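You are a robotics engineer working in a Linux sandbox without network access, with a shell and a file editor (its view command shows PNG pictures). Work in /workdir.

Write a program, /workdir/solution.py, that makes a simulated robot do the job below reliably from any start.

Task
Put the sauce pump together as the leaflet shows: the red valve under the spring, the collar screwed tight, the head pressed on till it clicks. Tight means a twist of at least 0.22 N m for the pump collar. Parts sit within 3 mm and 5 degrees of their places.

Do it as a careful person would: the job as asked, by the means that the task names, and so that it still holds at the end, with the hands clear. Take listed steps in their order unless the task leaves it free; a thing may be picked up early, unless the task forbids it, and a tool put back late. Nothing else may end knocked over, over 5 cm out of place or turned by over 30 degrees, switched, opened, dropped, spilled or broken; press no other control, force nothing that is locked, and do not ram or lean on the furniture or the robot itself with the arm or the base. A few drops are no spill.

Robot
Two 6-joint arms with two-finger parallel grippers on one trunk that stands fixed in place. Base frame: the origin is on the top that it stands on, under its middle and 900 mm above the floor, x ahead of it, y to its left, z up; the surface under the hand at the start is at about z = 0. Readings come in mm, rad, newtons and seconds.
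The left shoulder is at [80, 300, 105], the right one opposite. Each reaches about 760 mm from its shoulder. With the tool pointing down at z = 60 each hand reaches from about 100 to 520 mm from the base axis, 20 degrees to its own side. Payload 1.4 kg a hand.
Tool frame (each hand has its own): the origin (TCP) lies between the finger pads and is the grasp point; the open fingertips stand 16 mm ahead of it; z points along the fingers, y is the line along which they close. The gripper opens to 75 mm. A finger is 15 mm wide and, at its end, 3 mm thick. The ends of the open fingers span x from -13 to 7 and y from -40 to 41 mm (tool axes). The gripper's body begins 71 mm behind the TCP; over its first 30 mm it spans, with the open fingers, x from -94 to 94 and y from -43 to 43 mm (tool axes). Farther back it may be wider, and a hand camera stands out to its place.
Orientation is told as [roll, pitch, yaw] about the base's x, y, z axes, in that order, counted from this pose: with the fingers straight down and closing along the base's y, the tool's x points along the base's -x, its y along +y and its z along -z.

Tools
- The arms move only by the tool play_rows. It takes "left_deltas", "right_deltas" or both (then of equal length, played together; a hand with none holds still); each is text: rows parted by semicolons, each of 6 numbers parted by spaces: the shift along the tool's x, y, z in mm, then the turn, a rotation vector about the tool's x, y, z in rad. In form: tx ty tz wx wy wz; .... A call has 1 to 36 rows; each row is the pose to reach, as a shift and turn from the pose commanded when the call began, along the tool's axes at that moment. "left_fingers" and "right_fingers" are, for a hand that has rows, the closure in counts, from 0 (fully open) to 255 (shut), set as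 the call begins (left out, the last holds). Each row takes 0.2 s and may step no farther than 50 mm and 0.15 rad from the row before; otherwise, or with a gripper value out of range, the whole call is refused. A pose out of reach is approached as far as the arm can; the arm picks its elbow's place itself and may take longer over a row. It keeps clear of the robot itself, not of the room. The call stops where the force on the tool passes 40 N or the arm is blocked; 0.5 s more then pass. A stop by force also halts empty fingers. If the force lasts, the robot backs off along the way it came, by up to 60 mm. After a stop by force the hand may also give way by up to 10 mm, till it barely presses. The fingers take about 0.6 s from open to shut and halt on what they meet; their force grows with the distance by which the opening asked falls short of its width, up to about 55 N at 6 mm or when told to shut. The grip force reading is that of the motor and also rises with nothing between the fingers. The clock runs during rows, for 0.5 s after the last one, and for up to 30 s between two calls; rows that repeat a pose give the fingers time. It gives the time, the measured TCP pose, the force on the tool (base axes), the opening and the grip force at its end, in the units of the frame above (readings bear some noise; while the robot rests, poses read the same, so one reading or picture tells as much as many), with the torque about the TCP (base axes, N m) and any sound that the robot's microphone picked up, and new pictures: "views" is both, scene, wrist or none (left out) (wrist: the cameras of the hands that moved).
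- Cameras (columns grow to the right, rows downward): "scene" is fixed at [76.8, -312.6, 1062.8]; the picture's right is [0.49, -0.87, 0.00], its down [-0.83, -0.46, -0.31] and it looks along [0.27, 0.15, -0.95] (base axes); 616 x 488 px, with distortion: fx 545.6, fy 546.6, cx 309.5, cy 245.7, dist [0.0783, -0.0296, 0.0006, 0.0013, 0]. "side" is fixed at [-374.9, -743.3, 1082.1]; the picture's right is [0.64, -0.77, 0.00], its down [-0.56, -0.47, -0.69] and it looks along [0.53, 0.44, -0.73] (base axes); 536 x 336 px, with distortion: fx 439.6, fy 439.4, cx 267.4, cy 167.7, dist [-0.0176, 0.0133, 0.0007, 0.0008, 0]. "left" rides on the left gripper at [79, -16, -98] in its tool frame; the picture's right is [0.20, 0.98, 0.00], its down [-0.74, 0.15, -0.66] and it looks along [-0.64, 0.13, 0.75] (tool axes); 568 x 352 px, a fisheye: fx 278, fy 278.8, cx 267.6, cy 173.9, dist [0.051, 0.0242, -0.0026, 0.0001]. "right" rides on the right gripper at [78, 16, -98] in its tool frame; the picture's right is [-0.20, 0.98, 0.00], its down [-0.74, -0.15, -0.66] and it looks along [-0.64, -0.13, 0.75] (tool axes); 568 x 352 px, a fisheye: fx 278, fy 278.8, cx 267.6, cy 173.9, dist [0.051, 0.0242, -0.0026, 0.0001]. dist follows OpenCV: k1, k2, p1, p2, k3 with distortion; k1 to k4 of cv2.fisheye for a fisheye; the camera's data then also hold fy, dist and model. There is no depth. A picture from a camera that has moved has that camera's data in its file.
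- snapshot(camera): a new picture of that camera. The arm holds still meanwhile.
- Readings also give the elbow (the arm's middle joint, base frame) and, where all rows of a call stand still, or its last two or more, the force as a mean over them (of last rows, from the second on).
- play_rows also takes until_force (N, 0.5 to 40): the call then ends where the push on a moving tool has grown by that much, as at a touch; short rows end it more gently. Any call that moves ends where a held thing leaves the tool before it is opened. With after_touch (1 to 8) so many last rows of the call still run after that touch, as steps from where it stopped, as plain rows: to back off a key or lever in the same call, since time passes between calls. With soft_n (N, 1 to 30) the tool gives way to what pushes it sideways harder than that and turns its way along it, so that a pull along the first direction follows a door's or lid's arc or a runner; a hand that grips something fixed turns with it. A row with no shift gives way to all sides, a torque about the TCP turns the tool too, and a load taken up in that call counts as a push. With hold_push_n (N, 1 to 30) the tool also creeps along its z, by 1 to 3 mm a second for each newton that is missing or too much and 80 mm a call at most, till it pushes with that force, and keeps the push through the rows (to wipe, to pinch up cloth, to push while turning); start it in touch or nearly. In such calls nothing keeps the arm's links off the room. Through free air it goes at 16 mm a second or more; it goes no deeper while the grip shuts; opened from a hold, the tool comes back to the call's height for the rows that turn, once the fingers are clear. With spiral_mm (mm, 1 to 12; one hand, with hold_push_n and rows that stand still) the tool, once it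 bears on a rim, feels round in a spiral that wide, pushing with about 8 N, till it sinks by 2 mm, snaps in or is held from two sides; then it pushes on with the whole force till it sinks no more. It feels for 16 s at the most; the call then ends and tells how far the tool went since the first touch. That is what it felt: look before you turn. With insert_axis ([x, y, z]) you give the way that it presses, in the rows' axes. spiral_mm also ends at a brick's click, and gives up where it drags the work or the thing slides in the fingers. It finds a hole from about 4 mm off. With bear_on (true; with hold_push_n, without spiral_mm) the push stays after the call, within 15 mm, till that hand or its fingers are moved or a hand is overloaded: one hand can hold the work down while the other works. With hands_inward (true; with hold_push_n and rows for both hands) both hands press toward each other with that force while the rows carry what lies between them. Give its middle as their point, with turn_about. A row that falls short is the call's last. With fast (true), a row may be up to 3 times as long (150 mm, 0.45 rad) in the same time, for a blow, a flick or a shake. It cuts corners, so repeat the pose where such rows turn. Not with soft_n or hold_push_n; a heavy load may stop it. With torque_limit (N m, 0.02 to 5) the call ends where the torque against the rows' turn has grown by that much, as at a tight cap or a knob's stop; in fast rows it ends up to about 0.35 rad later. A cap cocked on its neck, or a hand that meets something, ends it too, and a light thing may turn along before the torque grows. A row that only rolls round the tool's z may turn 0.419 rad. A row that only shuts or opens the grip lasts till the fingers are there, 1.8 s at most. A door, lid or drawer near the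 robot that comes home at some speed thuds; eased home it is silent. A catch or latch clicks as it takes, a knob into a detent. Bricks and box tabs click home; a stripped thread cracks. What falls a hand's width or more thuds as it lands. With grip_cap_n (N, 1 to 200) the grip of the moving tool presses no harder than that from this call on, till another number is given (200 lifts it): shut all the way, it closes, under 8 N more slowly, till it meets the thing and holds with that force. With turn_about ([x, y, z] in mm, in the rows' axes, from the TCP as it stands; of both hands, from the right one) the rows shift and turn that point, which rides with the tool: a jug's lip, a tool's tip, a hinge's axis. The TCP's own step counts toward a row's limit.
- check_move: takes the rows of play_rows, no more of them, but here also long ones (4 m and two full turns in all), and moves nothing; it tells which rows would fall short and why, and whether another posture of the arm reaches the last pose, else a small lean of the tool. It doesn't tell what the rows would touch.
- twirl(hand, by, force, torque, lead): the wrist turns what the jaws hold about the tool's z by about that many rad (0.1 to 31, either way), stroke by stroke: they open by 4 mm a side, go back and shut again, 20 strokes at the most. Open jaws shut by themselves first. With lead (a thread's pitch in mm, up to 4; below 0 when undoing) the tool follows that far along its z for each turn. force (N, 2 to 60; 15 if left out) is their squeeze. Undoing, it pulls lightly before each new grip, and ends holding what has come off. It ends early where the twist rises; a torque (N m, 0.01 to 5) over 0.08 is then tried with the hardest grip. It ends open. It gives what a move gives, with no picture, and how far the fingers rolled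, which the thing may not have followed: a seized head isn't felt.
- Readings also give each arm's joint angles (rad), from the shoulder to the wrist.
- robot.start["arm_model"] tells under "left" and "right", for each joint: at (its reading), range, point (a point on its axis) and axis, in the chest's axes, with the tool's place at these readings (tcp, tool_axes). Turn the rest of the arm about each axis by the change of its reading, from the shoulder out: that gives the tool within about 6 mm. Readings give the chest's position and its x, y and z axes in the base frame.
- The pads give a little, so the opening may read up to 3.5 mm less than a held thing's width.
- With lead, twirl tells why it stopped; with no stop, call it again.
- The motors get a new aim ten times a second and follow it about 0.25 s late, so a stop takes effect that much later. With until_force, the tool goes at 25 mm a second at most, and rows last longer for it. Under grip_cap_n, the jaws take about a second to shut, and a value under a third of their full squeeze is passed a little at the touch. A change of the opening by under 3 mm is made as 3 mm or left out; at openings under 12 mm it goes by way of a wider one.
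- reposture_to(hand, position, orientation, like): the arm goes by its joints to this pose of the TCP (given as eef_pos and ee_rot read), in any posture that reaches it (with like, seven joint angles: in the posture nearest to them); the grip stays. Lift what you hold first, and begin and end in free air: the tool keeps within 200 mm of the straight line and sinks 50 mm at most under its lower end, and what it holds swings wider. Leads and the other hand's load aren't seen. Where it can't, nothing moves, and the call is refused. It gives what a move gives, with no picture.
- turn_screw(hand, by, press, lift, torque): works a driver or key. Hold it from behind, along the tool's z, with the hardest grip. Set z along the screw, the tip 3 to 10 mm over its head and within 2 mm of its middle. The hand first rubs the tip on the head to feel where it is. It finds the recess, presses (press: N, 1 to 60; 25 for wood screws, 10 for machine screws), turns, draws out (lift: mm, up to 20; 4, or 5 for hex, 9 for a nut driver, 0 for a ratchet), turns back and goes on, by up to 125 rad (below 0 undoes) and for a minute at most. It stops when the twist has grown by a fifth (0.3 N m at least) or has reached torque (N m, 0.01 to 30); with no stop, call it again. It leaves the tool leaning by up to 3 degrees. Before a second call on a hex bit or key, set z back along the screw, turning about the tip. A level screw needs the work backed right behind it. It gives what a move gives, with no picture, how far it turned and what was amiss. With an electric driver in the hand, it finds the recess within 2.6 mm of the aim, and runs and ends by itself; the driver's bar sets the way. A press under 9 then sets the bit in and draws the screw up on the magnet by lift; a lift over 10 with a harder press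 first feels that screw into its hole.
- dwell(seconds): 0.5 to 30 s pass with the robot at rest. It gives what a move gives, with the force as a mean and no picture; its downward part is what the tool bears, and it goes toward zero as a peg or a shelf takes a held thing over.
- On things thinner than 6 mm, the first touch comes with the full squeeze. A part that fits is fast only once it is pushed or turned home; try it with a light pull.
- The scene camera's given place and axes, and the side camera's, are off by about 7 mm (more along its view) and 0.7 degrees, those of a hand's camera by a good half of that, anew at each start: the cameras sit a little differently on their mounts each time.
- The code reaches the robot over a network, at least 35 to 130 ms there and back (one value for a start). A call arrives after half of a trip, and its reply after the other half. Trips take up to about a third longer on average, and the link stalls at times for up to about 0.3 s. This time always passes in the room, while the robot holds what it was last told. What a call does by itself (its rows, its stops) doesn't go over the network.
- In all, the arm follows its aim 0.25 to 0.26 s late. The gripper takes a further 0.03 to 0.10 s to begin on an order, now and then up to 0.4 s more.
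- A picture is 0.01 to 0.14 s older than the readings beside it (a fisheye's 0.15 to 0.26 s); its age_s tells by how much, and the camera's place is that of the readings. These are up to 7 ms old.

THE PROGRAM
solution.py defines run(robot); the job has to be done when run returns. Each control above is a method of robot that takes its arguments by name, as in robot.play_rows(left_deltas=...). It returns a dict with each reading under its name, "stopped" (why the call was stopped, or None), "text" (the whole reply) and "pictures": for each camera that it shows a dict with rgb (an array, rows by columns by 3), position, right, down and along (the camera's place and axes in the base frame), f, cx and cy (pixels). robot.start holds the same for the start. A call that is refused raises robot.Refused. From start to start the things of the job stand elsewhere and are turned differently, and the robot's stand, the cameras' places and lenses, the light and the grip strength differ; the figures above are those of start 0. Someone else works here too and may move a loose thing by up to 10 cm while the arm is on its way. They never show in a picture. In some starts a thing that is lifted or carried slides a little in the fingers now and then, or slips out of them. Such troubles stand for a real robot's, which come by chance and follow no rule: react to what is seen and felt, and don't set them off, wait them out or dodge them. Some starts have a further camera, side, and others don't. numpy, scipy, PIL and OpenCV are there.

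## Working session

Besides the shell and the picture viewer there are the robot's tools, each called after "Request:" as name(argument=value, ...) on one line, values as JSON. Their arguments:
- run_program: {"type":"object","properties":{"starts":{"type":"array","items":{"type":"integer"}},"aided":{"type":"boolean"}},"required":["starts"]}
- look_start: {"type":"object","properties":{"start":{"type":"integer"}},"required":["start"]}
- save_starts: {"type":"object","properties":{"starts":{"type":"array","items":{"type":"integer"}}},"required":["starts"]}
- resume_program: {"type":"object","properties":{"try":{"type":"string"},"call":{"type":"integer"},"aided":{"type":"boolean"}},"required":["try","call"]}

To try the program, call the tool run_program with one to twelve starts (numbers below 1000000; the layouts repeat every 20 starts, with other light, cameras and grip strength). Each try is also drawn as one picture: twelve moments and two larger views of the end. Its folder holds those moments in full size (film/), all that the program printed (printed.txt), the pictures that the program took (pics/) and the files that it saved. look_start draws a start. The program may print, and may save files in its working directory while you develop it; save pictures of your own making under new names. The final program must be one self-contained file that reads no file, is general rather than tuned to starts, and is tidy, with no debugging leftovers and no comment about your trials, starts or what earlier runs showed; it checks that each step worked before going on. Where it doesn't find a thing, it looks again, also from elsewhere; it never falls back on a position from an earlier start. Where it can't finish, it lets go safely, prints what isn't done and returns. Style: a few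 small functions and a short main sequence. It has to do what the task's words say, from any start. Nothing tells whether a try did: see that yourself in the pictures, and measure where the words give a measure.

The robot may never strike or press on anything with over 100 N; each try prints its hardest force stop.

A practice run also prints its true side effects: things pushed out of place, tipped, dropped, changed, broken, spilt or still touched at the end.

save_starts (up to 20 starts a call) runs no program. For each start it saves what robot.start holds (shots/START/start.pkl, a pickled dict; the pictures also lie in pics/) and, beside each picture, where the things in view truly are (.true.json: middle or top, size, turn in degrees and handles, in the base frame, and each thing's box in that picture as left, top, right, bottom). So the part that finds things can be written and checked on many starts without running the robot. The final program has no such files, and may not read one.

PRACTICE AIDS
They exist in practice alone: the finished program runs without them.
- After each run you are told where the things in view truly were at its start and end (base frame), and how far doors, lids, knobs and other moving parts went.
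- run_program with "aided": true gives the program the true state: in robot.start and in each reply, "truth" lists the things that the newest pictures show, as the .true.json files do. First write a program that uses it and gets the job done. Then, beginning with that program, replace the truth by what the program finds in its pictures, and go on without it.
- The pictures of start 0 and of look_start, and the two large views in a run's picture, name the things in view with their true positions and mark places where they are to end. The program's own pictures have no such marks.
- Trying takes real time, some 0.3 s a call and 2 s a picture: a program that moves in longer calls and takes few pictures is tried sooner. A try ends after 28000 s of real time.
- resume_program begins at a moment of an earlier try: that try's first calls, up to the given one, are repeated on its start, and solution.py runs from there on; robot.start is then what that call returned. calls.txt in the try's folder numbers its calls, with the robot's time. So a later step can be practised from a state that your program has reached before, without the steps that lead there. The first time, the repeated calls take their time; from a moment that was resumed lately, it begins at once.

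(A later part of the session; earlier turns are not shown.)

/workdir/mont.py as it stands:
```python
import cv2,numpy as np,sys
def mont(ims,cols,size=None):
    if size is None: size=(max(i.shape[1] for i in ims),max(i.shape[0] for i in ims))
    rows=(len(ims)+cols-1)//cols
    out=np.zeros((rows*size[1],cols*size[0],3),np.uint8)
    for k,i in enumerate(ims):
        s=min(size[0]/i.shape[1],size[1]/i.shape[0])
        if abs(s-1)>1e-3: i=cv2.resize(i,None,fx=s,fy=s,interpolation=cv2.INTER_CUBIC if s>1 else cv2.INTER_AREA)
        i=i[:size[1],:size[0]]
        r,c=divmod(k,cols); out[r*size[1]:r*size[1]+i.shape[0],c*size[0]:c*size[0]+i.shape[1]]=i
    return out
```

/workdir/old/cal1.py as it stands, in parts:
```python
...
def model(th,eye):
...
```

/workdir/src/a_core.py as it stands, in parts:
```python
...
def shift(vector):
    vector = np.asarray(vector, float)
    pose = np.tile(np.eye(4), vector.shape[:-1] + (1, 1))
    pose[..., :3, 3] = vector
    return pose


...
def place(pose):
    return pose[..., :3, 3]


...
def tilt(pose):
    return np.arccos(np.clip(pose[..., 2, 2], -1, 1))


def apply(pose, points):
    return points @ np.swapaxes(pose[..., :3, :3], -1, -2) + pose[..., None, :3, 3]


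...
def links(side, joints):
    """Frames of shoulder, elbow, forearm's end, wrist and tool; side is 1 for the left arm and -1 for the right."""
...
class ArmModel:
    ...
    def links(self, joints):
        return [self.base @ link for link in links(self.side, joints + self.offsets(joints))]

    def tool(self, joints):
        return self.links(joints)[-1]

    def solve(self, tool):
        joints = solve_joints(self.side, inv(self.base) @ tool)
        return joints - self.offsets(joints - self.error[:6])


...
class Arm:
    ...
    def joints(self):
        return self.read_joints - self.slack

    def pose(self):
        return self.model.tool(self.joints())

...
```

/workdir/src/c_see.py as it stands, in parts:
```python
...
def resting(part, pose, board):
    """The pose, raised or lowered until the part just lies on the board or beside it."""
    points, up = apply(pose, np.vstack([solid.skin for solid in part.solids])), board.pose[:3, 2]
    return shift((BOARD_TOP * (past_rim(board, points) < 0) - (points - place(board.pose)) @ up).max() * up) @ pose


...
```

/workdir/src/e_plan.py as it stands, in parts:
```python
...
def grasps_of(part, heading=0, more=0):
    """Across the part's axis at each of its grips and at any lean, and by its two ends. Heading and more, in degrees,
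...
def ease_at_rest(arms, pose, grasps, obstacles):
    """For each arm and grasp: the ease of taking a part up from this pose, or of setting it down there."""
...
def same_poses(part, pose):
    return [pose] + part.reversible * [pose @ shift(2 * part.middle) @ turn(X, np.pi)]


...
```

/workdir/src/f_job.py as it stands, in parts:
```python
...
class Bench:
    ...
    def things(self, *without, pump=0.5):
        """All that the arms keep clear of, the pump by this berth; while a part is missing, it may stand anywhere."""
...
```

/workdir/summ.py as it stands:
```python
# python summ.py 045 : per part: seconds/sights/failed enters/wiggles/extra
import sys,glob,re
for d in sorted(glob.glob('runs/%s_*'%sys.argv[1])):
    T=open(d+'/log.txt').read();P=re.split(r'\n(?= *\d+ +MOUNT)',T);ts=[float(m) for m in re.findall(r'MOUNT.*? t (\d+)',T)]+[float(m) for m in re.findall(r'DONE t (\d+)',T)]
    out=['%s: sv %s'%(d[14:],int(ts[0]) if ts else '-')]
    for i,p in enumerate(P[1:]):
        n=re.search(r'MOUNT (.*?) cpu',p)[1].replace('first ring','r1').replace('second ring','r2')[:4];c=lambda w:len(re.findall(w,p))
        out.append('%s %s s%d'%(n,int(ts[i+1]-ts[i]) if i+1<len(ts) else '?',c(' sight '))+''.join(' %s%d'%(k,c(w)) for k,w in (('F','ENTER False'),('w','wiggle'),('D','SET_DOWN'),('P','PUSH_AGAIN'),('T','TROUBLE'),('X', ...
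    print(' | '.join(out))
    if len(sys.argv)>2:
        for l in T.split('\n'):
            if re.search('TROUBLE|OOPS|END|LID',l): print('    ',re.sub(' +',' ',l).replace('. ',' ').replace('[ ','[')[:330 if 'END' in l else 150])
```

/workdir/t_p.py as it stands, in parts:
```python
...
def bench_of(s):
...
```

```bash
cd /workdir && cat t_p.py t_x3.py dev.py; cat old/drive.py
```

```text
# offline: find all parts in stored views of 20..39 (cached), then plan all carries
from t_col import *
from t_f import pick,err
from multiprocessing import Pool
ORDER=['crock','lid','barrel','collar','head','first ring','second ring','valve','spring']
def bench_of(s):
    V,st=load(s);b=Bench(Fake(pickle.load(open('shots/%d/start.pkl'%(s%20),'rb'))));b.board=Thing('board',BOARD,st['board']);b.fixtures=fixtures(b.board)
    for n,a in b.rig.arms.items():
        m=st['models'][n];a.drawn_mount=m[0];a.model=ArmModel(a.side,m[0],m[1]);a.read_joints=parked(a)
    f='v/poses%d.pkl'%s
    if not os.path.exists(f):
        V=pick(V,s);b.parts['plunger'].pose=b.board.pose@shift(PLUNGER_SOCKET);sc={}
        for n in ORDER:
            r=find(V,b.parts[n],b.board,90,b.covers());b.parts[n].pose,sc[n]=r[0]
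        pickle.dump(({n:p.pose for n,p in b.parts.items()},sc),open(f,'wb'))
    P,sc=pickle.load(open(f,'rb'))
    for n,p in P.items(): b.parts[n].pose=p
    g=gauge(st);bad=[]
    for n in ORDER:
        p=b.parts[n];e=min((err(p,p.pose,t,g) for t in(st['truth']['rings'] if 'ring' in n.split() else [tru(st,n)])),key=lambda e:norm(e[0]))
        if norm(e[0])>6 or abs(e[1])>8: bad.append('%s(%.2f) %.0fmm %.0fdeg'%(n,sc[n],norm(e[0]),e[1]))
    return b,bad
def one(s):
    b,bad=bench_of(s);out=[]
    for p in list(b.parts.values())[1:]:
        t0=time.process_time();txt=''
        try:
            for k in range(3):
                c,ok=plan_carry(b,p);txt+='%s%.0f/%.0f%s'%(c.arm.name[0],c.score,np.arccos(-c.tool[2,2])/DEG,'' if ok else '>%.0f>'%(tilt(c.end)/DEG))
                if ok: break
                p.pose=c.end if tilt(c.end)>1 else resting(p,shift(place(c.end))@turn(Z,yaw(c.end)),b.board)
        except Trouble as e: txt+='FAIL t%.0f'%(tilt(p.pose)/DEG)
        out.append('%s %s%s'%(p.name[:3],txt,' (%.0fs)'%(time.process_time()-t0) if time.process_time()-t0>6 else ''));p.pose=b.crock.pose@shift(p.seat*Z);b.fitted.append(p)
    print(s,'; '.join(out),bad or '',flush=True)
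if __name__=='__main__': Pool(2).map(one,eval(sys.argv[1]),1)
from t_p import *
b,bad=bench_of(28);p=b.parts['barrel'];b.parts['lid'].pose=b.crock.pose@shift(94*Z);b.fitted.append(b.parts['lid'])
V,st=load(28);print(tru(st,'barrel'));print(p.pose.round(2),place(b.board.pose),yaw(b.board.pose)/DEG)
print('ends board frame',apply(inv(b.board.pose)@p.pose,np.array([0*Z,96*Z])))
G=grasps_of(p);T=b.things(p)
sunk=shift(np.clip(place(resting(p,p.pose,b.board)-p.pose),-6,0));print(place(sunk))
pose=sunk@p.pose
tools=pose@G.tools;lean=np.pi-tilt(tools)
wanted=np.isfinite(G.merits).any(0)&(lean<50*DEG+place(tools)[...,2]/150)
for arm in b.arms:
    op=G.widths+SPARE
    stations=[(tools@shift(-k*Z),op+75*(k>30)) for k in(0,10,22,BACK_OFF)]+[(shift(LIFT*Z)@tools,G.widths)]
    J=[arm.model.solve(t[wanted]) for t,_ in stations];sl=np.min([room(q) for q in J],0)
    print(arm.name,wanted.sum(),'room>0.04',(sl>.04).sum(),'max room',sl.max())
    ok=sl>-0.2
    if not ok.any(): continue
    tab=np.array([np.min([clearance(limbs(arm,q[ok],np.minimum(o[wanted][ok,None],75)),[t],10.) for q,(_,o) in zip(J,stations)],0) for t in T])
    o=np.argsort(-tab.min(0))[:14]
    for k in o: print('room %.2f lean %.0f h %.0f'%(sl[ok][k],lean[wanted][ok][k]/DEG,place(G.tools[wanted][ok][k]@shift(PINCH))[2]),J[0][ok][k],[(T[i].name,round(tab[i,k],1)) for i in np.argsort(tab[:,k])[:2]])
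print()
for k in o[:4]:
    print('lean %.0f h %.0f'%(lean[wanted][ok][k]/DEG,place(G.tools[wanted][ok][k]@shift(PINCH))[2]),'tool z',tools[wanted][ok][k][:3,2],'x',tools[wanted][ok][k][:3,0])
    for q,(_,op) in zip(J,stations):
        L=limbs(arm,q[ok][k:k+1],np.minimum(op[wanted][ok,None][k:k+1],75))
        r=sorted((float(clearance([l],[t],10.)[0]),l.name+str(i),t.name) for i,l in enumerate(L) for t in T)[:3]
        print('   ',[(round(a,1),b_,c) for a,b_,c in r])
# development helpers: loads src modules into one namespace
os_=__import__("os");os_.environ.update(OMP_NUM_THREADS="1",OPENBLAS_NUM_THREADS="1")
import glob,pickle,os,sys,time
import numpy as np
np.set_printoptions(precision=2,suppress=True,linewidth=170)
for _f in sorted(glob.glob('/workdir/src/*.py')):
    exec(compile(open(_f).read(),_f,'exec'),globals())
cv2.setNumThreads(0)
from mont import mont
import __main__
class Fake:
    class Refused(Exception): pass
    def __init__(s,start): s.start=start
    def snapshot(s,camera): return s.next
def replay(L,pick=lambda r:True):
    f=Fake(L[0]);rig=Rig(f);V=[]
    for r in L[1:]:
        if 'left_eef_pos' in r:
            rig.reply=r
            for a in rig.arms.values(): a.update()
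        for k in r.get('pictures',{}):
            if k!='side' and pick(r): f.next=r;v=rig.look(k);v.tag=r.get('tag');v.truth=r.get('truth');V.append(v)
    return rig,V
def rectify(v,centre,half=(30,30),k=7,up=Z):
    centre=np.array(centre,float);d=centre-place(v.pose);r=unit(np.cross(d,up))
    a,b=np.meshgrid(np.arange(-half[0]*k,half[0]*k)/k,-np.arange(-half[1]*k,half[1]*k)/k)
    px=v.project(centre+a[...,None]*r+b[...,None]*up).astype(np.float32)
    im=cv2.remap(v.picture['rgb'][:,:,::-1],px,None,cv2.INTER_CUBIC)
    for i in range(-half[0]//5*5,half[0]+1,5):
        for j in range(-half[1]//5*5,half[1]+1,5):
            cv2.circle(im,((i+half[0])*k,(half[1]-j)*k),2 if i==0 or j==0 else 1,(0,255,0),-1)
    cv2.putText(im,'el%.0f d%.0f z%.0f'%(np.degrees(np.arcsin(-unit(d)[2])),norm(d),centre[2]),(2,12),0,.45,(255,255,255));return im
import sys;sys.path.insert(0,'/workdir')
from exp import *
def run(robot):
    b=Bench(Spy(robot));trace();S.until=2600;S.most=6
    try:
        b.survey()
        for p in list(b.parts.values())[1:]: dev.mount(b,p)
        log('DONE t %.0f'%S.spy.t);verdict(b)
        b.park(*b.arms)
    except BaseException: oops()
    verdict(b)
```

```bash
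cd /workdir && cat > t_x6.py <<'E'
from t_p import *
import dev
def table(s,name):
    b,bad=bench_of(s)
    for p in list(b.parts.values())[1:]:
        if p.name==name: break
        p.pose=b.crock.pose@shift(p.seat*Z);b.fitted.append(p)
    print(s,name,'pose',place(p.pose),'tilt',tilt(p.pose)/DEG,'crock',place(b.crock.pose),'dist',norm(place(p.pose-b.crock.pose)[:2]))
    for pump in (2,1.5,1,.5):
        T=b.things(p,pump=pump);starts=same_poses(p,p.pose)
        sunk = shift(np.clip(place(resting(p, p.pose, b.board) - p.pose), -6, 0))
        best=[]
        for h in (0,-5,5):
            for m in (0,-3,3):
                G=grasps_of(p,h,m)
                t=np.array([ease_at_rest(b.arms,sunk@st,G,T) for st in starts])
                best.append(np.max(t+G.merits))
        print('  pump',pump,np.array(best),flush=True)
if __name__=='__main__':
    Pool(2).starmap(table,[(34,'second ring'),(33,'second ring')])
E
time python t_x6.py; cat src/b_shapes.py | sed -n 1,140p
```

```text
34 second ring pose [ 194.97 -355.42   13.26] tilt 90.00000000000001 crock [337.06 -97.87  12.71] dist 294.1443586199645
  pump 2 [-inf -inf -inf -inf -inf -inf -inf -inf -inf]
  pump 1.5 [-inf -inf -inf -inf -inf -inf -inf -inf -inf]
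  pump 1 [-inf -inf -inf -inf -inf -inf -inf -inf -inf]
  pump 0.5 [-inf -inf -inf -inf -inf -inf -inf -inf -inf]
33 second ring pose [477.27  87.69  11.61] tilt 89.99999999999999 crock [309.77  19.51  12.34] dist 180.84265198359594
  pump 2 [-118.7  -118.7  -118.7  -116.47 -119.31 -118.69 -115.43 -119.31 -118.69]
  pump 1.5 [-118.7  -118.7  -118.7  -116.47 -119.31 -115.18 -111.43 -119.31 -115.18]
  pump 1 [-117.83 -118.7  -118.7  -112.24 -119.31    2.68    4.14 -117.01    2.68]
  pump 0.5 [-117.83    3.28 -118.7     3.44    3.36    3.11    4.14    3.77    3.11]
# ---------------------------------------------------------------- shapes

class Solid:
    """The convex hull of some corners, with points spread along its edges."""

    def __init__(self, corners, colour=None):
        self.corners, self.colour = np.array(corners, float), colour
        self.centre = self.corners.mean(0)
        self.radius = norm(self.corners - self.centre, axis=1).max()
        hull = ConvexHull(self.corners)
        self.planes, normals, samples = np.unique(hull.equations.round(5), axis=0), hull.equations[:, :3], []
        for face, k in zip(*np.nonzero(hull.neighbors > np.arange(len(normals))[:, None])):
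            other = hull.neighbors[face, k]
            if normals[face] @ normals[other] < 0.9999:
                a, b = self.corners[np.delete(hull.simplices[face], k)]
                count = int(norm(b - a) / max(3, self.radius / 12)) + 1
                samples += [(a + (i + 0.5) / count * (b - a), (b - a) / count, normals[face], normals[other])
                            for i in range(count)]
        self.points, self.along, *self.faces = np.moveaxis(np.array(samples), 1, 0)

    @cached_property
    def skin(self):
        """Points spread over the surface."""
        spacing, triangles = np.clip(self.radius / 9, 4, 14), self.corners[ConvexHull(self.corners).simplices]
        shares = np.array([(a, b, 24 - a - b) for a in range(25) for b in range(25 - a)]) / 24
        points = np.vstack([self.corners, *(shares @ triangles)])
        return points[np.unique(np.round(points / spacing), axis=0, return_index=True)[1]]

    def moved(self, pose):
        return Solid(apply(pose, self.corners), self.colour)

    def distance(self, points, within):
        """Negative inside; from outside a lower bound, which is a close one within that distance."""
        distance = norm(points - self.centre, axis=-1) - self.radius
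        near = distance < within
        distance[near] = (points[near] @ self.planes[:, :3].T + self.planes[:, 3]).max(-1)
        return distance

    def hides(self, eye, points, depth=1.0):
        """Whether the line from the eye to each point, drawn out by depth, passes through the solid."""
        lines, middle = points - eye, self.centre - eye
        hidden = (lines @ middle) ** 2 > (lines ** 2).sum(-1) * (middle @ middle - self.radius ** 2)
        if hidden.any():
            slope = lines[hidden] @ self.planes[:, :3].T + 1e-12
            meet = -(eye @ self.planes[:, :3].T + self.planes[:, 3] + 0.05) / slope
            enter, leave = np.where(slope < 0, meet, 0).max(-1), np.where(slope > 0, meet, depth).min(-1)
            hidden[hidden] = np.maximum(enter, 0) < np.minimum(leave, depth)
        return hidden


def slab(width, depth, corner, low, high, colour=None):
    """An upright block with rounded corners."""
    angles = (np.arange(32) + 0.5) * np.pi / 16
    round_ = np.c_[np.cos(angles), np.sin(angles)]
    rim = np.sign(round_) * [width / 2 - corner, depth / 2 - corner] + 1.002 * corner * round_
    return Solid([(*point, z) for point in rim for z in (low, high)], colour)


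def disc(width, low, high, colour=None):
    return slab(width, width, width / 2, low, high, colour)


def lathe(colour, *profile):
    """A round solid from pairs of width and height."""
    return Solid(np.vstack([disc(width, z, z + 1).corners[::2] for width, z in profile]), colour)


def hole(width, height):
    return disc(width, height - 0.05, height + 0.05, "hole")


def box(x, y, z, colour=None):
    return Solid(list(itertools.product(x, y, z)), colour)


@dataclass(eq=False)
class Thing:
    name: str
    solids: list
    pose: np.ndarray = None
    berth: float = 1.0  # how wide a berth it is given, compared with other things

    def outline(self, eye):
        """Where each coloured solid ends as seen from the eye: its colour and, in the thing's frame, the points,
        the outward directions and the steps along the edge."""
        eye = place(inv(self.pose) @ shift(eye))
        for solid in (solid for solid in self.solids if solid.colour):
            facing = [((eye - solid.points) * normals).sum(1) > 0 for normals in solid.faces]
            rim = np.nonzero(facing[0] != facing[1])[0]
            for other in (other for other in self.solids if other is not solid):
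                rim = rim[~other.hides(eye, solid.points[rim], 9 if other.colour == solid.colour else 1)]
            yield solid.colour, solid.points[rim], sum(solid.faces)[rim], solid.along[rim]

    def hides(self, eye, points):
        eye, points = place(inv(self.pose) @ shift(eye)), apply(inv(self.pose), points)
        return np.any([solid.hides(eye, points) for solid in self.solids], axis=0)

    def distance(self, points, within=30.0):
        local = apply(inv(self.pose), points)
        return np.min([solid.distance(local, within) for solid in self.solids], axis=0)

    def at(self, pose):
        return replace(self, pose=pose)


def clearance(movers, obstacles, enough=12.0):
    """The narrowest gap, counted in berths, for each pose in the movers' stacks of poses."""
    gaps = np.full(len(movers[0].pose), enough)
    pieces = [(mover.pose, solid) for mover in movers for solid in mover.solids]
    centres = np.array([place(poses @ shift(solid.centre)) for poses, solid in pieces])
    for obstacle in obstacles:
        for (poses, solid), distance in zip(pieces, obstacle.distance(centres)):
            near = np.flatnonzero((distance - solid.radius < gaps * obstacle.berth) & (gaps > -5))
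            for some in (near[begin:begin + 30] for begin in range(0, len(near), 30)):
                gap = obstacle.distance(apply(poses[some], solid.skin), enough * obstacle.berth).min(-1) / obstacle.berth
                gaps[some] = np.minimum(gaps[some], gap)
    return gaps


FINGER = np.array([(5.94, 0, 14.53), (5.94, 2.6, 14.53), (-6.11, 0, 14.53), (-6.11, 2.6, 14.53), (-18.63, 0, 0.53),
                   (-18.63, 4, 0.53), (6.57, 6.93, -12.85), (7.23, 16.75, -38), (7.3, 0, -57), (7.3, 16.75, -57),
                   (-66, 0, -57), (-66, 9, -57)])
FINGERS = [Solid(FINGER), Solid(FINGER * [1, -1, 1])]
PALM = box((-99, 26), (-47, 47), (-101, -52))
BODY = [disc(62, -135, -80).moved(shift(-44 * X)),
        box((-20, 70), (-22, 22), (-112, -88)), box((58, 98), (-36, 36), (-122, -80)),
        box((-80, -8), (-42, 42), (-200, -130))]
LINKS = [box((-48, 48), (-50, 50), (150, 305)), box((-95, -22), (-38, 38), (-30, 245)), box((-38, 38), (-42, 42), (-35, 100))]


def hand(tool, opening):
    fingers = [Thing("finger", [finger], tool @ shift(sign * opening / 2 * Y)) for finger, sign in zip(FINGERS, (1, -1))]
    return fingers + [Thing("palm", [PALM], tool), Thing("body", BODY, tool)]


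def hands(view):
    """What of the grippers can get in a picture's way."""
    pieces = [(name, piece) for name in SIDES for piece in hand(*view.hands[name])]
    return [piece for name, piece in pieces if (name, piece.name) != (view.camera, "body")]

real	0m6.189s
user	0m7.554s
sys	0m0.143s
```

```bash
cd /workdir && cat > t_x7.py <<'E'
from t_p import *
import dev
def apart(joints):
    shoulder, *_, tool = links(1, np.nan_to_num(joints))
    bulges = apply(inv(shoulder) @ tool, BULGES)
    return norm(bulges - np.clip(bulges, 0, UPPER_ARM), axis=-1).min(-1)
def room0(joints):
    pitches = np.cumsum(joints[..., 1:4], -1)
    ahead = np.sin(pitches) @ [UPPER_ARM[2], FOREARM[2], WRIST[2]] + FOREARM[0] * np.cos(pitches[..., 1])
    limits = np.minimum(joints - LOWEST, HIGHEST - joints).min(-1)
    return np.nan_to_num(np.min([limits, (ahead - 25) / 200], axis=0), nan=-9)
def table(s,name):
    b,bad=bench_of(s)
    for p in list(b.parts.values())[1:]:
        if p.name==name: break
        p.pose=b.crock.pose@shift(p.seat*Z);b.fitted.append(p)
    T=b.things(p,pump=2);starts=same_poses(p,p.pose)
    sunk = shift(np.clip(place(resting(p, p.pose, b.board) - p.pose), -6, 0))
    dev.room=room0
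    G=grasps_of(p)
    t=np.array([ease_at_rest(b.arms,sunk@st,G,T) for st in starts])+G.merits
    o=np.argsort(-t.ravel())[:16]
    for k in o:
        i,a,*g=np.unravel_index(k,t.shape);tool=sunk@starts[i]@G.tools[tuple(g)]
        arm=b.arms[a]
        st=[tool@shift(-k*Z) for k in (0,10,22,55)]+[shift(35*Z)@tool]
        J=np.array([arm.model.solve(x) for x in st])
        print(s,arm.name,'%.1f'%t.ravel()[k],'lean %.0f'%(180-tilt(tool)/DEG),'apart',apart(J),J[0])
table(34,'second ring')
E
time python t_x7.py; ls runs | grep -E "start(14|34|174|54|114|134|154|194)$"
```

```text
34 right 3.9 lean 15 apart [50.34 52.04 54.32 61.23 51.74] [-0.17  0.06  2.3   1.06  1.65 -0.34]
34 right 2.9 lean 15 apart [49.04 50.76 53.07 60.1  50.63] [-0.18  0.05  2.31  1.06  1.66 -0.34]
34 right -116.5 lean 21 apart [49.44 47.49 47.79 59.94 43.09] [-0.6  -0.26  2.5   0.93  1.2  -0.74]
34 right -117.5 lean 21 apart [49.5  47.64 48.02 60.3  43.16] [-0.61 -0.27  2.51  0.93  1.2  -0.75]
34 right -117.6 lean 16 apart [50.15 52.16 56.12 68.07 53.27] [-0.5  -0.14  2.41  0.99  1.31 -0.67]
34 right -120.2 lean 5 apart [41.88 43.39 45.56 52.87 46.62] [-0.21 -0.1   2.39  0.97  1.6  -0.39]
34 right -120.2 lean 5 apart [41.88 43.39 45.56 52.87 46.62] [-0.21 -0.1   2.39  0.97  1.6  -0.39]
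34 right -127.4 lean 16 apart [50.49 52.47 56.38 68.2  53.59] [-0.49 -0.13  2.41  0.99  1.31 -0.67]
34 right -129.7 lean 21 apart [49.57 47.44 47.5  59.27 43.26] [-0.58 -0.25  2.49  0.92  1.2  -0.72]
34 right -129.7 lean 21 apart [49.57 47.44 47.5  59.27 43.26] [-0.58 -0.25  2.49  0.92  1.2  -0.72]
34 right -130.5 lean 16 apart [59.54 62.25 65.66 75.43 61.46] [-0.4   0.01  2.32  1.07  1.4  -0.61]
34 right -131.9 lean 29 apart [53.36 54.15 50.33 53.06 37.17] [-0.73 -0.38  2.59  0.88  1.07 -0.83]
34 right -132.0 lean 5 apart [39.13 40.67 42.87 50.37 44.16] [-0.22 -0.12  2.41  0.97  1.6  -0.4 ]
34 right -132.4 lean 29 apart [54.17 54.52 50.87 53.93 37.55] [-0.74 -0.39  2.6   0.89  1.07 -0.84]
34 right -133.5 lean 29 apart [51.54 53.45 49.22 51.08 36.57] [-0.71 -0.37  2.59  0.86  1.07 -0.8 ]
34 right -133.5 lean 29 apart [51.54 53.45 49.22 51.08 36.57] [-0.71 -0.37  2.59  0.86  1.07 -0.8 ]
026_start34
046_start174
real	0m0.951s
user	0m0.862s
sys	0m0.049s
```

```bash
cd /workdir && python summ.py 046 2>/dev/null | grep -A14 "start174" | cut -c1-220 | head -40; grep -n "ring" runs/046_start174/log.txt | head -40 | cut -c1-200
```

```text
12:  74   find first ring [([203.0, -355.0], 0.39), ([456.0, -406.0], 0.36)]
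13:  81   find first ring [([454.0, -404.0], 0.33), ([202.0, -354.0], 0.33)]
14:  81 located first ring [ 454. -404.   18.] t0 y87 err [-0.6  0.6  0.5] T t0 y-165
15:  81   find second ring [([202.0, -354.0], 0.33)]
16:  89   find second ring [([190.0, -352.0], 0.34)]
17:  89 located second ring [ 196. -353.   14.] t90 y-8 err [-1.6  0.   2.4] T t90 y-97
20:  89   find spring [([472.0, -300.0], 0.57)]
21:  89 located spring [ 472. -300.   35.] t0 y90 err [-0.4  0.2 -0.2] T t0 y-64
99: 329 MOUNT spring cpu 129 t 660 mem 349
101: 329   plan spring False right score 35.91 lean 15 h 42 end t0 [ 472. -300.   35.] t0 y90 err [-0.4  0.2 -0.2] T t0 y-64
102: 335   approach right spring 0.63 [-0.1  1.   0.9]
106: 365     find spring [([290.0, 71.0], 0.58)]
107: 365   located spring [290.  71.  36.] t1 y90 err [ 1.  -0.7  0.8] T t0 y-67
109: 365   plan spring True left score 14.27 lean 35 h 42 end t0 [290.  71.  36.] t1 y90 err [ 1.  -0.7  0.8] T t0 y-67
110: 371   approach left spring 0.62 [0.1 0.7 0.6]
222: 688 MOUNT first ring cpu 161 t 1282 mem 349
224: 688   plan first ring True right score 15.42 lean 35 h 13 end t0 [ 454. -404.   18.] t0 y87 err [-1.6  0.6  0.5] T t0 y-165
225: 694   approach right first ring 0.43 [0.7 0.1 0.1]
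240: 739 MOUNT second ring cpu 166 t 1362 mem 349
242: 739   plan second ring False right score 28.91 lean 75 h 6 end t30 [ 196. -353.   14.] t90 y-8 err [-1.6  0.   2.4] T t90 y-97
243: 745   approach right second ring 0.37 [-0.9  1.4  0.2]
247: 777     find second ring [([380.0, 96.0], 0.53)]
248: 777   located second ring [380.  96.  18.] t0 y90 err [0.8 0.1 0.1] T t180 y-15
250: 777   plan second ring True right score 17.30 lean 35 h 11 end t0 [380.  96.  18.] t0 y90 err [0.8 0.1 0.1] T t180 y-15
251: 780   approach right second ring 0.57 [ 1.1 -0.6  1.8]
304: 939 END lid [ 0.  0. 94.] t0 dy0; barrel [ 1.  0. 34.] t0 dy87; valve [ 1.  0. 40.] t0 dy141; spring [ 1.  0. 56.] t0 dy39; plunger [  0.   0. 102.] t0 dy42; collar [  0.   0. 108.] t0 dy-143; fi
330:1034 END lid [ 0.  1. 94.] t0 dy0; barrel [ 0.  1. 34.] t0 dy87; valve [ 0.  1. 40.] t0 dy142; spring [ 1.  1. 56.] t0 dy39; plunger [  0.   1. 102.] t0 dy42; collar [  0.   1. 108.] t0 dy-141; fi
```

```bash
cd /workdir && cat exp.py; sed -n 140,253p src/b_shapes.py
```

```text
# dev harness: logging, truth, dumps
import dev,traceback,copy,resource
from dev import *
NAMES={'crock':'sauce crock','lid':'crock lid','barrel':'pump barrel','valve':'foot valve','spring':'return spring','plunger':'pump plunger','collar':'pump collar','head':'pump head'}
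S=type('S',(),dict(spy=None,f=None,depth=0,n=0))
def log(*a):
    if S.f is None: S.f=open('log.txt','a')
    print('%4d'%(S.spy.n if S.spy else 0)+' '*S.depth,*['%.2f'%x if isinstance(x,(float,np.floating)) else np.array2string(x,precision=1) if isinstance(x,np.ndarray) else x for x in a],file=S.f,flush=True)
class Spy:
    def __init__(s,robot): s.r=robot;s.start=robot.start;s.Refused=robot.Refused;s.truth={};s.n=0;s.t=0;s.note(robot.start);S.spy=s
    def note(s,r):
        if 'left_eef_pos' not in r and not r.get('pictures'): s.last=dict(r,truth=s.last.get('truth'));return
        rings=[t for t in r.get('truth') or [] if t['name']=='portion ring']
        if len(rings)==2: s.truth['rings']=rings
        for t in r.get('truth') or []: s.truth[t['name']]=t
        s.last=r;s.t=r.get('time_s',s.t)
    def __getattr__(s,n):
        if n.startswith('__'): raise AttributeError(n)
        def f(**k):
            if s.t>getattr(S,'until',1e9): S.until=1e9;raise KeyboardInterrupt('out of time')
            r=getattr(s.r,n)(**k);s.n+=1;s.note(r);pickle.dump((s.n,n,k,{a:b for a,b in r.items() if a not in('pictures','truth')}),open('calls.pkl','ab'))
            if any(w in r['text'] for w in('heard','sound','click','thud','crack')): log('HEARD',[l[:80] for l in r['text'].split('\n') if any(w in l for w in('heard','sound','click','thud','crack'))],{k:v for k,v in r.items() if 'sound' in k or 'heard' in k})
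            if r.get('stopped'): log('STOP',r['stopped'][:150])
            return r
        return f
def true_pose(part,t):
    h=max(S.corners[:,2].max() for S in part.solids);y=t['yaw']*DEG
    M=shift(t['centre'])@turn(Z,y-90*DEG*(part.name in('crock','head')))@shift(-h/2*Z)
    return M@shift(-24*X) if part.name=='head' else M
def centre(p,pose=None):
    h=max(S.corners[:,2].max() for S in p.solids);return place((p.pose if pose is None else pose)@shift(h/2*Z+24*X*(p.name=='head')))
def tr(p,pose=None):
    T=S.spy.truth
    if 'ring' in p.name.split():
        L=[t for t in S.spy.last.get('truth') or [] if t['name']=='portion ring']+T.get('rings',[])
        return min(L[:2],key=lambda t:norm(centre(p,pose)-t['centre'])) if L else None
    return T.get(NAMES[p.name])
def vs(p,pose=None):
    pose=p.pose if pose is None else pose
    if pose is None: return 'none'
    t=tr(p,pose);c=centre(p,pose)
    return '%s t%.0f y%.0f'%(c.round(),tilt(pose)/DEG,wrap(yaw(pose)+np.pi/2)/DEG)+(' err %s T t%.0f y%.0f'%((c-t['centre']).round(1),t['tilt'],t['yaw']) if t else '')
def rel(p):
    t=tr(p);c=S.spy.truth.get('sauce crock')
    if not t or not c: return ''
    h=max(S.corners[:,2].max() for S in p.solids);d=np.subtract(t['centre'],c['centre'])+[0,0,50-h/2]
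    if p.name=='head': d=d-turn(Z,(t['yaw']-90)*DEG)[:3,0]*24
    return 'TRUE %s t%.0f dy%.0f'%(d.round(),t['tilt'],wrap(t['yaw']-c['yaw'],90 if p.name=='lid' else 360))
def slim(v): return dict(v.__dict__,hands=dict(v.hands))
def vdump(views,name='views.pkl'): pickle.dump([slim(v) for v in views],open(name,'wb'))
def mkview(d):
    v=View(d['camera'],d['picture'],d['pose'],d['joints'],d['hands'],d.get('balance',np.ones(3)));v.__dict__.update(d);return v
def vload(name): return [mkview(d) for d in pickle.load(open(name,'rb'))]
def dump(b,name,views=True,**k):
    st=dict(models={n:(a.drawn_mount,a.model.error,a.slack,a.extra,a.load and a.load.name,a.hold) for n,a in b.rig.arms.items()},scene=b.rig.scene_error,balance=b.rig.balance,board=b.board.pose,poses={n:p.pose for n,p in b.parts.items()},fitted=[p.name for p in b.fitted],truth=S.spy.truth,n=S.spy.n,views=[slim(v) for v in b.views[-30:]] if views else [],**k)
    pickle.dump(st,open(name,'wb'))
def restore(b,name):
    st=pickle.load(open(name,'rb'))
    for n,a in b.rig.arms.items():
        a.drawn_mount,e,a.slack,a.extra,l,a.hold=st['models'][n];a.aim=a.joints();a.model=ArmModel(a.side,a.drawn_mount,e);a.load=l and b.parts[l]
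    b.rig.scene_error=st['scene'];b.rig.balance=st['balance'];b.board=Thing('board',BOARD,st['board']);b.fixtures=fixtures(b.board)
    for n,p in st['poses'].items(): b.parts[n].pose=p
    b.floor=st.get('floor') or b.crock.pose[2,3];b.rig.up=b.crock.pose[:3,2]
    b.fitted=[b.parts[n] for n in st['fitted']];b.views=[mkview(d) for d in st['views']];return st
def resume(robot,path):
    spy=Spy(robot);spy.start=dict(robot.start,pictures=pickle.load(open('/workdir/shots/0/start.pkl','rb'))['pictures'])
    b=Bench(spy);st=restore(b,'/workdir/runs/'+path);spy.n=st['n'];spy.truth=dict(st['truth'],**spy.truth);return b
def oops():
    t=traceback.format_exc().strip().split('\n');m=('OOPS',[l.strip().split('/')[-1].replace('.py", line','').replace(', in','') for l in t if l.strip().startswith('File') and 'exp.py' not in l][-5:],t[-1]);print(*m);log(*m)
def overlay(v,things,centre,half,size=330,covers=()):
    c=np.array(centre,float);d=c-place(v.pose);r=unit(np.cross(d,Z));u=unit(np.cross(r,d))
    a,b=np.meshgrid(np.linspace(-half,half,size),np.linspace(half,-half,size))
    im=cv2.remap(v.picture['rgb'][:,:,::-1],v.project(c+a[...,None]*r+b[...,None]*u).astype(np.float32),None,cv2.INTER_CUBIC)
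    for t,col in zip(things,((0,255,0),(0,0,255),(255,0,255),(0,255,255))):
        for _,loc,_,_ in t.outline(place(v.pose)):
            P=apply(t.pose,loc);P=P[shown(v,P,list(covers)+[o for o in things if o is not t])]-place(v.pose);P=P*((d@d)/(P@d))[:,None]-d
            for x,y in zip(P@r,P@u): cv2.circle(im,(int(round((x/half+1)*(size-1)/2)),int(round((1-y/half)*(size-1)/2))),1,col,-1)
    return im
def hook(owner,name,after=None,before=None):
    fn=getattr(owner,name,None)
    if fn is None: return
    def g(*a,**k):
        if before: before(*a,**k)
        S.depth+=1
        try: r=fn(*a,**k)
        finally: S.depth-=1
        if after:
            try: after(r,*a,**k)
            except Exception: log('hook failed',name,traceback.format_exc()[-300:])
        return r
    setattr(owner,name,g)
def limit(n):
    S.count=getattr(S,'count',0)+(n=='free_hands')
    if S.count>getattr(S,'most',4): raise KeyboardInterrupt('too many troubles')
def trace():
    G=[];F=[]
    hook(dev,'glimpse',lambda r,v,t,p,c,*a,**k:G.append((v,t,r,p,c)))
    hook(dev,'fit',lambda r,V,t,*a,**k:F.__setitem__(slice(None),[r[1]]))
    def show(b,part,target,c,half):
        m,_,cov=landmark(b,target);V=b.views[-2:];p0=V[1].pose;V[1].move_to(S.cam)
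        cv2.imwrite('s%04d_%s.jpg'%(S.spy.n,part.name.replace(' ','')),mont([overlay(v,[part,m],c,half,300,[x for x in cov if x is not part]) for v in V],2));V[1].move_to(p0)
    def scs(): return ' '.join('%.2f/%.2f'%(r[0][1],r[1][1]) for r in S.R)
    def sight_(r,b,arm,gate,**k):
        part=arm.load;t=b.parts[gate.target];h=gate.other;c=place(t.pose@shift(h*Z));show(b,part,t,c+5*Z,80 if part.name=='lid' else 46);p=shift(gate.own*Z)
        log('sight',t.name,scs(),'at',offset(b,part,gate),'t%.1f'%(tilt(inv(b.crock.pose)@part.pose)/DEG),'y%.1f'%(yaw(inv(b.crock.pose)@part.pose)/DEG) if part.turns<24 else '','dp',place(part.pose@p)-place(S.pre['poses'][part.name]@p),'dt',c-place(S.pre['poses'][t.name]@shift(h*Z)),rel(part),'tt%.1f'%(tilt(t.pose)/DEG)+rel(t)[4:] if t.name=='plunger' else 'L'+rel(b.parts['lid'])[4:] if k else '')
    def inspect_(r,b,arm,part):
        t=b.parts[part.gates[-1].target];show(b,part,t,place(b.crock.pose@shift((part.seat+part.length+110)/2*Z)),75);L=inv(b.crock.pose)@part.pose
        log('INSPECT',scs(),place(L),'t%.1f y%.1f'%(tilt(L)/DEG,yaw(L)/DEG),rel(part),'L'+rel(b.parts['lid'])[4:],'crock',vs(b.crock)[-42:])
    def presight(b,arm,gate,**k): S.pre=dict(poses={n:p.pose for n,p in b.parts.items()},hold=arm.hold,fitted=[p.name for p in b.fitted],part=(arm.load or gate).name,gate=arm.load and arm.load.gates.index(gate),k=k);S.b=b;S.R=[]
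    hook(dev,'sight',sight_,presight);hook(dev,'inspect',inspect_,presight)
    hook(dev,'fit_pair',lambda r,*a,**k:S.R.append(r))
    hook(dev,'both_views',lambda r,*a:pickle.dump(dict(S.pre,views=[slim(v) for v in r]),open('s%04d.pkl'%S.spy.n,'wb')))
    hook(View,'move_to',before=lambda v,p:setattr(S,'cam',v.pose))
    def watch_(r,b,arm,h,*a):
        t=place(b.crock.pose@shift(h*Z));o=b.rig.other(arm);e=place(o.pose()@o.model.mount)-t
        log('watch d%.0f down %.0f off-y %.0f'%(norm(e),np.arcsin(unit(e)[2])/DEG,np.arccos(abs(unit(e[:2])@unit(arm.pose()[:2,1])))/DEG))
    hook(dev,'watch',watch_)
    hook(Rig,'allows',lambda r,rig,arm,*a:r or log('NOT ALLOWED',arm.name,S.spy.last.get('text','')[:170]))
    def lid_(r,b):
        L=inv(r[1])@r[0];log('LID',scs(),place(L),'t%.1f y%.1f'%(tilt(L)/DEG,yaw(L)/DEG),rel(b.parts['lid']),'stand',vs(b.crock,r[1])[-42:]);V=b.views[-2:]
        cv2.imwrite('s%04d_LID.jpg'%S.spy.n,mont([overlay(v,[b.parts['lid'].at(r[0]),b.crock.at(r[1])],place(r[1]@shift(80*Z)),105,300) for v in V],2));dump(b,'k%04d.pkl'%S.spy.n,False,V=[slim(v) for v in V],pre=S.pre3,floor=b.floor)
    hook(Bench,'find_lid',lid_,lambda b:(setattr(S,'R',[]),setattr(S,'pre3',{n:q.pose for n,q in b.parts.items()})))
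    hook(Bench,'find_pump',lambda r,b:log('pump',vs(b.crock)))
    def appr(r,b,arm,tool,t,c,p):
        v,t,(m,sc),p,c=G[-1];cv2.imwrite('s%04d_app.jpg'%S.spy.n,overlay(v,[t.at(m)],place(t.pose@shift(p)),60,300,c));log('approach',arm.name,t.name,sc,place(r))
    hook(dev,'approach',appr)
    for n in('bring','press','push_again','free_hands','set_down'): hook(dev,n,before=lambda b,*a,n=n:(log(n.upper()),limit(n),n in('press','push_again') and dump(b,'b%04d_%s.pkl'%(S.spy.n,n),False)))
    hook(Bench,'survey_again',before=lambda b,p:(log('SURVEY'),setattr(S,'pre2',{n:q.pose for n,q in b.parts.items()})))
    hook(Bench,'locate',before=lambda b,p,hints=(),**k:S.spy.n>150 and dump(b,'l%04d_%s.pkl'%(S.spy.n,p.name.replace(' ','')),hints=hints,pre=getattr(S,'pre2',0)))
    hook(dev,'refit',lambda r,V,p,*a:S.depth<3 and S.spy.n>150 and log('refit',p.name,r[1]))
    hook(dev,'screw_tight',before=lambda b,p:dump(b,'b%04d_screw.pkl'%S.spy.n,False))
    def twist(r,rig,c,**k):
        if getattr(S,'tw',0):
            a=rig.arms['left' if 'left_deltas' in k else 'right'];log('twist',a.reading('torque').round(2).tolist(),'yaw %.0f z %.1f'%(yaw(a.pose())/DEG,a.at(PINCH)[2]),a.reading('ft_force'))
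    hook(Rig,'call',twist);hook(dev,'turn_stroke',lambda *a:setattr(S,'tw',0),lambda *a:setattr(S,'tw',1))
    hook(Arm,'arrive',lambda r,a,p,t,o=0:log('arrive %.0f'%o,a.at(p)-t+o*a.rig.up,'F %.0f'%a.push()))
    hook(dev,'enter',lambda r,*a:log('ENTER',r))
    hook(Arm,'wiggle',lambda r,a,p,*rad:log('wiggle',rad,a.at(p)-S.p,a.reading('ft_force')),lambda a,p,*k:setattr(S,'p',a.at(p)))
    hook(dev,'plan_carry',lambda r,b,p:log('plan',p.name,r[1],r[0].arm.name,'score',r[0].score,'lean %.0f h %.0f end t%.0f'%(np.arccos(-r[0].tool[2,2])/DEG,place(r[0].tool@shift(PINCH))[2],tilt(r[0].end)/DEG),vs(p)))
    hook(dev,'close_on',lambda r,arm,t,w:log('closed',arm.opening(),w))
    hook(dev,'mount',before=lambda b,p,*a:(dump(b,'b%04d_%s.pkl'%(S.spy.n,p.name.replace(' ',''))),log('MOUNT',p.name,'cpu %.0f t %.0f mem %d'%(time.process_time(),S.spy.t,resource.getrusage(0).ru_maxrss/1000))))
    hook(dev,'insert',before=lambda b,a,e:dump(b,'b%04d_insert.pkl'%S.spy.n,False,spin=e))
    hook(Arm,'lower',lambda r,arm,goal,point,force,*a:log('lower f%.0f left %.1f maxF %.0f'%(force,r,S.F),arm.reading('ft_force'),'off',(place(arm.pose()@shift(point))-place(goal@shift(point)))[:2]),lambda *a:setattr(S,'F',0))
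    hook(Arm,'push',lambda r,a:setattr(S,'F',max(getattr(S,'F',0),r)))
    hook(Bench,'locate',lambda r,b,p,*a,**k:log('located',p.name,vs(p)))
    hook(dev,'find',lambda r,V,p,*a:log('find',p.name,[(place(q)[:2].round().tolist(),round(float(s),2)) for q,s in r[:3]]))
    hook(Bench,'find_label',lambda r,b:log('label',vs(b.crock)))
    hook(dev,'label_shares',lambda r,*a:log('shares',(r*10).round()))
    hook(dev,'screw_tight',lambda r,b,p:log('screwed',r.reading('torque')))
    init=Trouble.__init__;Trouble.__init__=lambda s,m:(init(s,m),log('TROUBLE',m))[0]
def verdict(b):
    for c in('scene','left','right'): b.rig.look(c)
    if S.spy.truth: log('END',*['%s %s;'%(n,rel(p)[5:]) for n,p in b.parts.items() if p.pose is not None and n!='crock'])

def calls(run):
    f=open('/workdir/runs/%s/calls.pkl'%run,'rb');L=[]
    while True:
        try: L.append(pickle.load(f))
        except EOFError: return L
def pic_of(run,n):
    k=[c[0] for c in calls(run) if c[1]=='snapshot'].index(n)
    return [f for f in sorted(glob.glob('/workdir/runs/%s/pics/*.png'%run),key=lambda f:int(f.split('/')[-1].split('_')[0])) if '/000_' not in f][k]


def limbs(arm, joints, opening):
    """The hand and the arm's links, as things."""
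    frames = arm.model.links(joints)
    return hand(frames[-1], opening) + [Thing("link", [link], frame) for link, frame in zip(LINKS, frames)]


BOARD_TOP, BOARD_COLOUR = 12.0, np.array([100, 130, 161])
SOCKETS = [disc(width, 0, height).moved(shift([x, y, BOARD_TOP]))
           for x, y, width, height in ((75, -125, 30, 8), (75, 125, 38, 16), (75, -200, 10, 14))]
BOARD = [slab(260, 620, 14, 0, BOARD_TOP, "blue"), *SOCKETS]
PLUNGER_SOCKET = np.array([75, -125, BOARD_TOP])
BEHIND = [Solid([(x, y, z) for x, z in ((190, 0), (360, 270), (420, 270), (420, 0)) for y in (0, 490)]),  # the leaflet
          box((175, 260), (-150, -45), (0, 28)), box((224, 400), (-165, -25), (0, 102)),  # the printer
          box((97, 400), (-545, -345), (0, 58)), box((240, 400), (-620, -245), (0, 230)),  # the sealer
          box((15, 130), (325, 550), (0, 105)), box((110, 400), (440, 800), (0, 330))]  # jars and the grinder


def fixtures(board):
    """What stands fast: the top, the board with its sockets, the robot's feet, and room for what is behind the board."""
    feet = [disc(width, 0, height).moved(shift([x, y, 0]))
            for x, y, width, height in ((0, 0, 110, 600), (60, 300, 110, 150), (60, -300, 110, 150))]
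    return [Thing("top", [box((-300, 900), (-900, 900), (-50, -1.5))], np.eye(4), 0.3),
            Thing("board", [slab(266, 626, 14, 0, BOARD_TOP - 1)], board.pose, 0.3), Thing("behind", BEHIND, board.pose, 0.7),
            Thing("sockets", SOCKETS, board.pose), Thing("feet", feet, np.eye(4))]


@dataclass
class Gate:
    """Where a rim of a part has to pass a rim of one that is in place."""
    target: str
    own: float  # the two rims' heights in their parts' frames
    other: float
    depth: float  # how far the part is led in
    inside: float  # how far it has to go to be surely past the rim
    force: float = 7.0  # the push that this may take
    feel: tuple = (3.5, 5)  # how widely to feel about for the opening
    catch: float = 0.0  # how far off the middle it may be for a harder push to be of use
    blocked: float = 0.0  # how far the part that went in before may still stick out there
    narrows: float = 0.0  # how much lower the way is narrowest


@dataclass(eq=False)
class Part(Thing):
    """A part of the pump; its frame lies in the middle of its underside. Heights on the pump count from the
    crock's underside, and the crock's label and the head's spout point along x."""
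    grips: tuple = ()  # where it can be held: height and width, best first
    turns: int = 24  # in how many positions about its axis it is the same
    gates: tuple = ()  # the narrow places that it has to pass
    mouth: float = 0.0  # its height when just clear of the pump
    free: float = 0.0  # the height from which it can be let go
    seat: float = 0.0  # its height when home
    spare: float = 2.0  # how much higher it may be left
    sway: float = 1.5  # by about how many degrees it can lean there
    lean: float = 4.0  # by how many degrees it may be left leaning
    force: float = 8.0  # the hardest push that it is given
    reversible: bool = False
    peg: bool = False  # it goes into a hole that the fingers cannot follow it into

    @property
    def middle(self):
        return self.solids[0].centre * Z

    @property
    def length(self):
        return max(solid.corners[:, 2].max() for solid in self.solids)


NECK_TOP, BARREL_TOP = 120.0, 130.0
SUNK = ("valve", "spring")  # these are only set into the barrel; the plunger takes them home


@cache
def joined(first, *others):
    """The solids of these parts as they sit on the pump, in the first one's frame."""
    return first.solids + [solid.moved(shift((part.seat - first.seat) * Z)) for part in others for solid in part.solids]


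def pump_parts():
    """The parts in the leaflet's order."""
    spout = disc(7.3, 15, 59, "brown").moved(shift(15.3 * Z) @ turn(Y, 90 * DEG))
    nozzle = disc(7, 0, 9, "brown").moved(shift([58, 0, 15.3]) @ turn(Y, 142 * DEG))
    ring = dict(solids=[disc(24, 0, 12, "yellow"), hole(13, 0), hole(13, 12)], grips=((11, 24), (13, 24), (6, 24)),
                gates=(Gate("plunger", 0, 95, 20, 15, narrows=10),), mouth=197, free=178, spare=3, lean=6, reversible=True)
    parts = [
        Part("crock", [slab(110, 110, 8, 1, 99, "cream"), slab(111.5, 111.5, 8, 0, 100, "pale"),
                       slab(100, 100, 6, 100, 100.1, "hole")], turns=1),
        Part("lid", [slab(114, 114, 10, 9, 11, "white"), slab(113, 113, 10, 6, 9), slab(98, 98, 8, 0, 6),
                     disc(35.5, 11, 26, "steel"), hole(28, 26.5)],
             grips=((23, 36), (25, 36)), turns=4, gates=(Gate("crock", 0, 100, 6, 3),),
             mouth=100, free=94, seat=94, spare=3.3, lean=1.9),
        Part("barrel", [lathe("white", (24, 0), (28, 2), (28, 86)), disc(35, 86, 96, "white"), hole(22.4, 96)],
             grips=((95, 35), (68, 28), (50, 28), (32, 28), (14, 28)), gates=(Gate("lid", 0, 26, 14, 3, 9, (2.5,), 2.2),),
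             mouth=120, free=103, seat=34, sway=0.4, force=24, peg=True),
        Part("valve", [lathe("red", (17, 0), (20.5, 1.7), (20.5, 14.3), (17, 16))], grips=((17, 21), (15, 21), (8, 21)),
             gates=(Gate("barrel", 0, 96, 7, 1.5, 13, (), 2.2),),
             mouth=130, free=126, seat=40, spare=90, force=16, reversible=True, peg=True),
        Part("spring", [disc(20, 0, 46, "coil")], grips=((42, 20), (25, 20)),
             gates=(Gate("barrel", 0, 96, 10, 5.5, 15, (), 1.3, 11),),
             mouth=130, free=100, seat=56, spare=48, force=29, reversible=True, peg=True),
        Part("plunger", [disc(20.5, 0, 17.5, "black"), disc(22, 7, 11.7, "white"),
                         disc(12, 17.5, 85, "steel"), lathe("steel", (7.7, 85), (7.7, 93), (5, 95))],
             grips=((58, 12), (72, 12)), gates=(Gate("barrel", 0, 96, 10, 5, 25, (), 1.3, 14),),
             mouth=130, free=104, seat=102, spare=4, sway=5, lean=12, force=33, peg=True),
        Part("collar", [disc(46, 0, 26, "black"), hole(12.8, 26), hole(36, 0)], grips=((17, 46), (21, 46), (13, 46)),
             gates=(Gate("plunger", 22, 95, 20, 15, narrows=10), Gate("barrel", 0, 96, 8, 4)),
             mouth=197, free=121, seat=108),
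        Part("first ring", **ring, seat=134),
        Part("second ring", **ring, seat=146),
        Part("head", [lathe("brown", (33, 0), (34, 0.5), (34, 19.9), (30, 23.3)), spout, nozzle], grips=((14, 34), (18, 34)),
             turns=1, gates=(Gate("plunger", 0, 95, 9, 4, 15, (2.5, 4), 2.2),),
             mouth=197, free=188, seat=188, spare=3, sway=7, lean=3, force=28)]
    return {part.name: part for part in parts}
```

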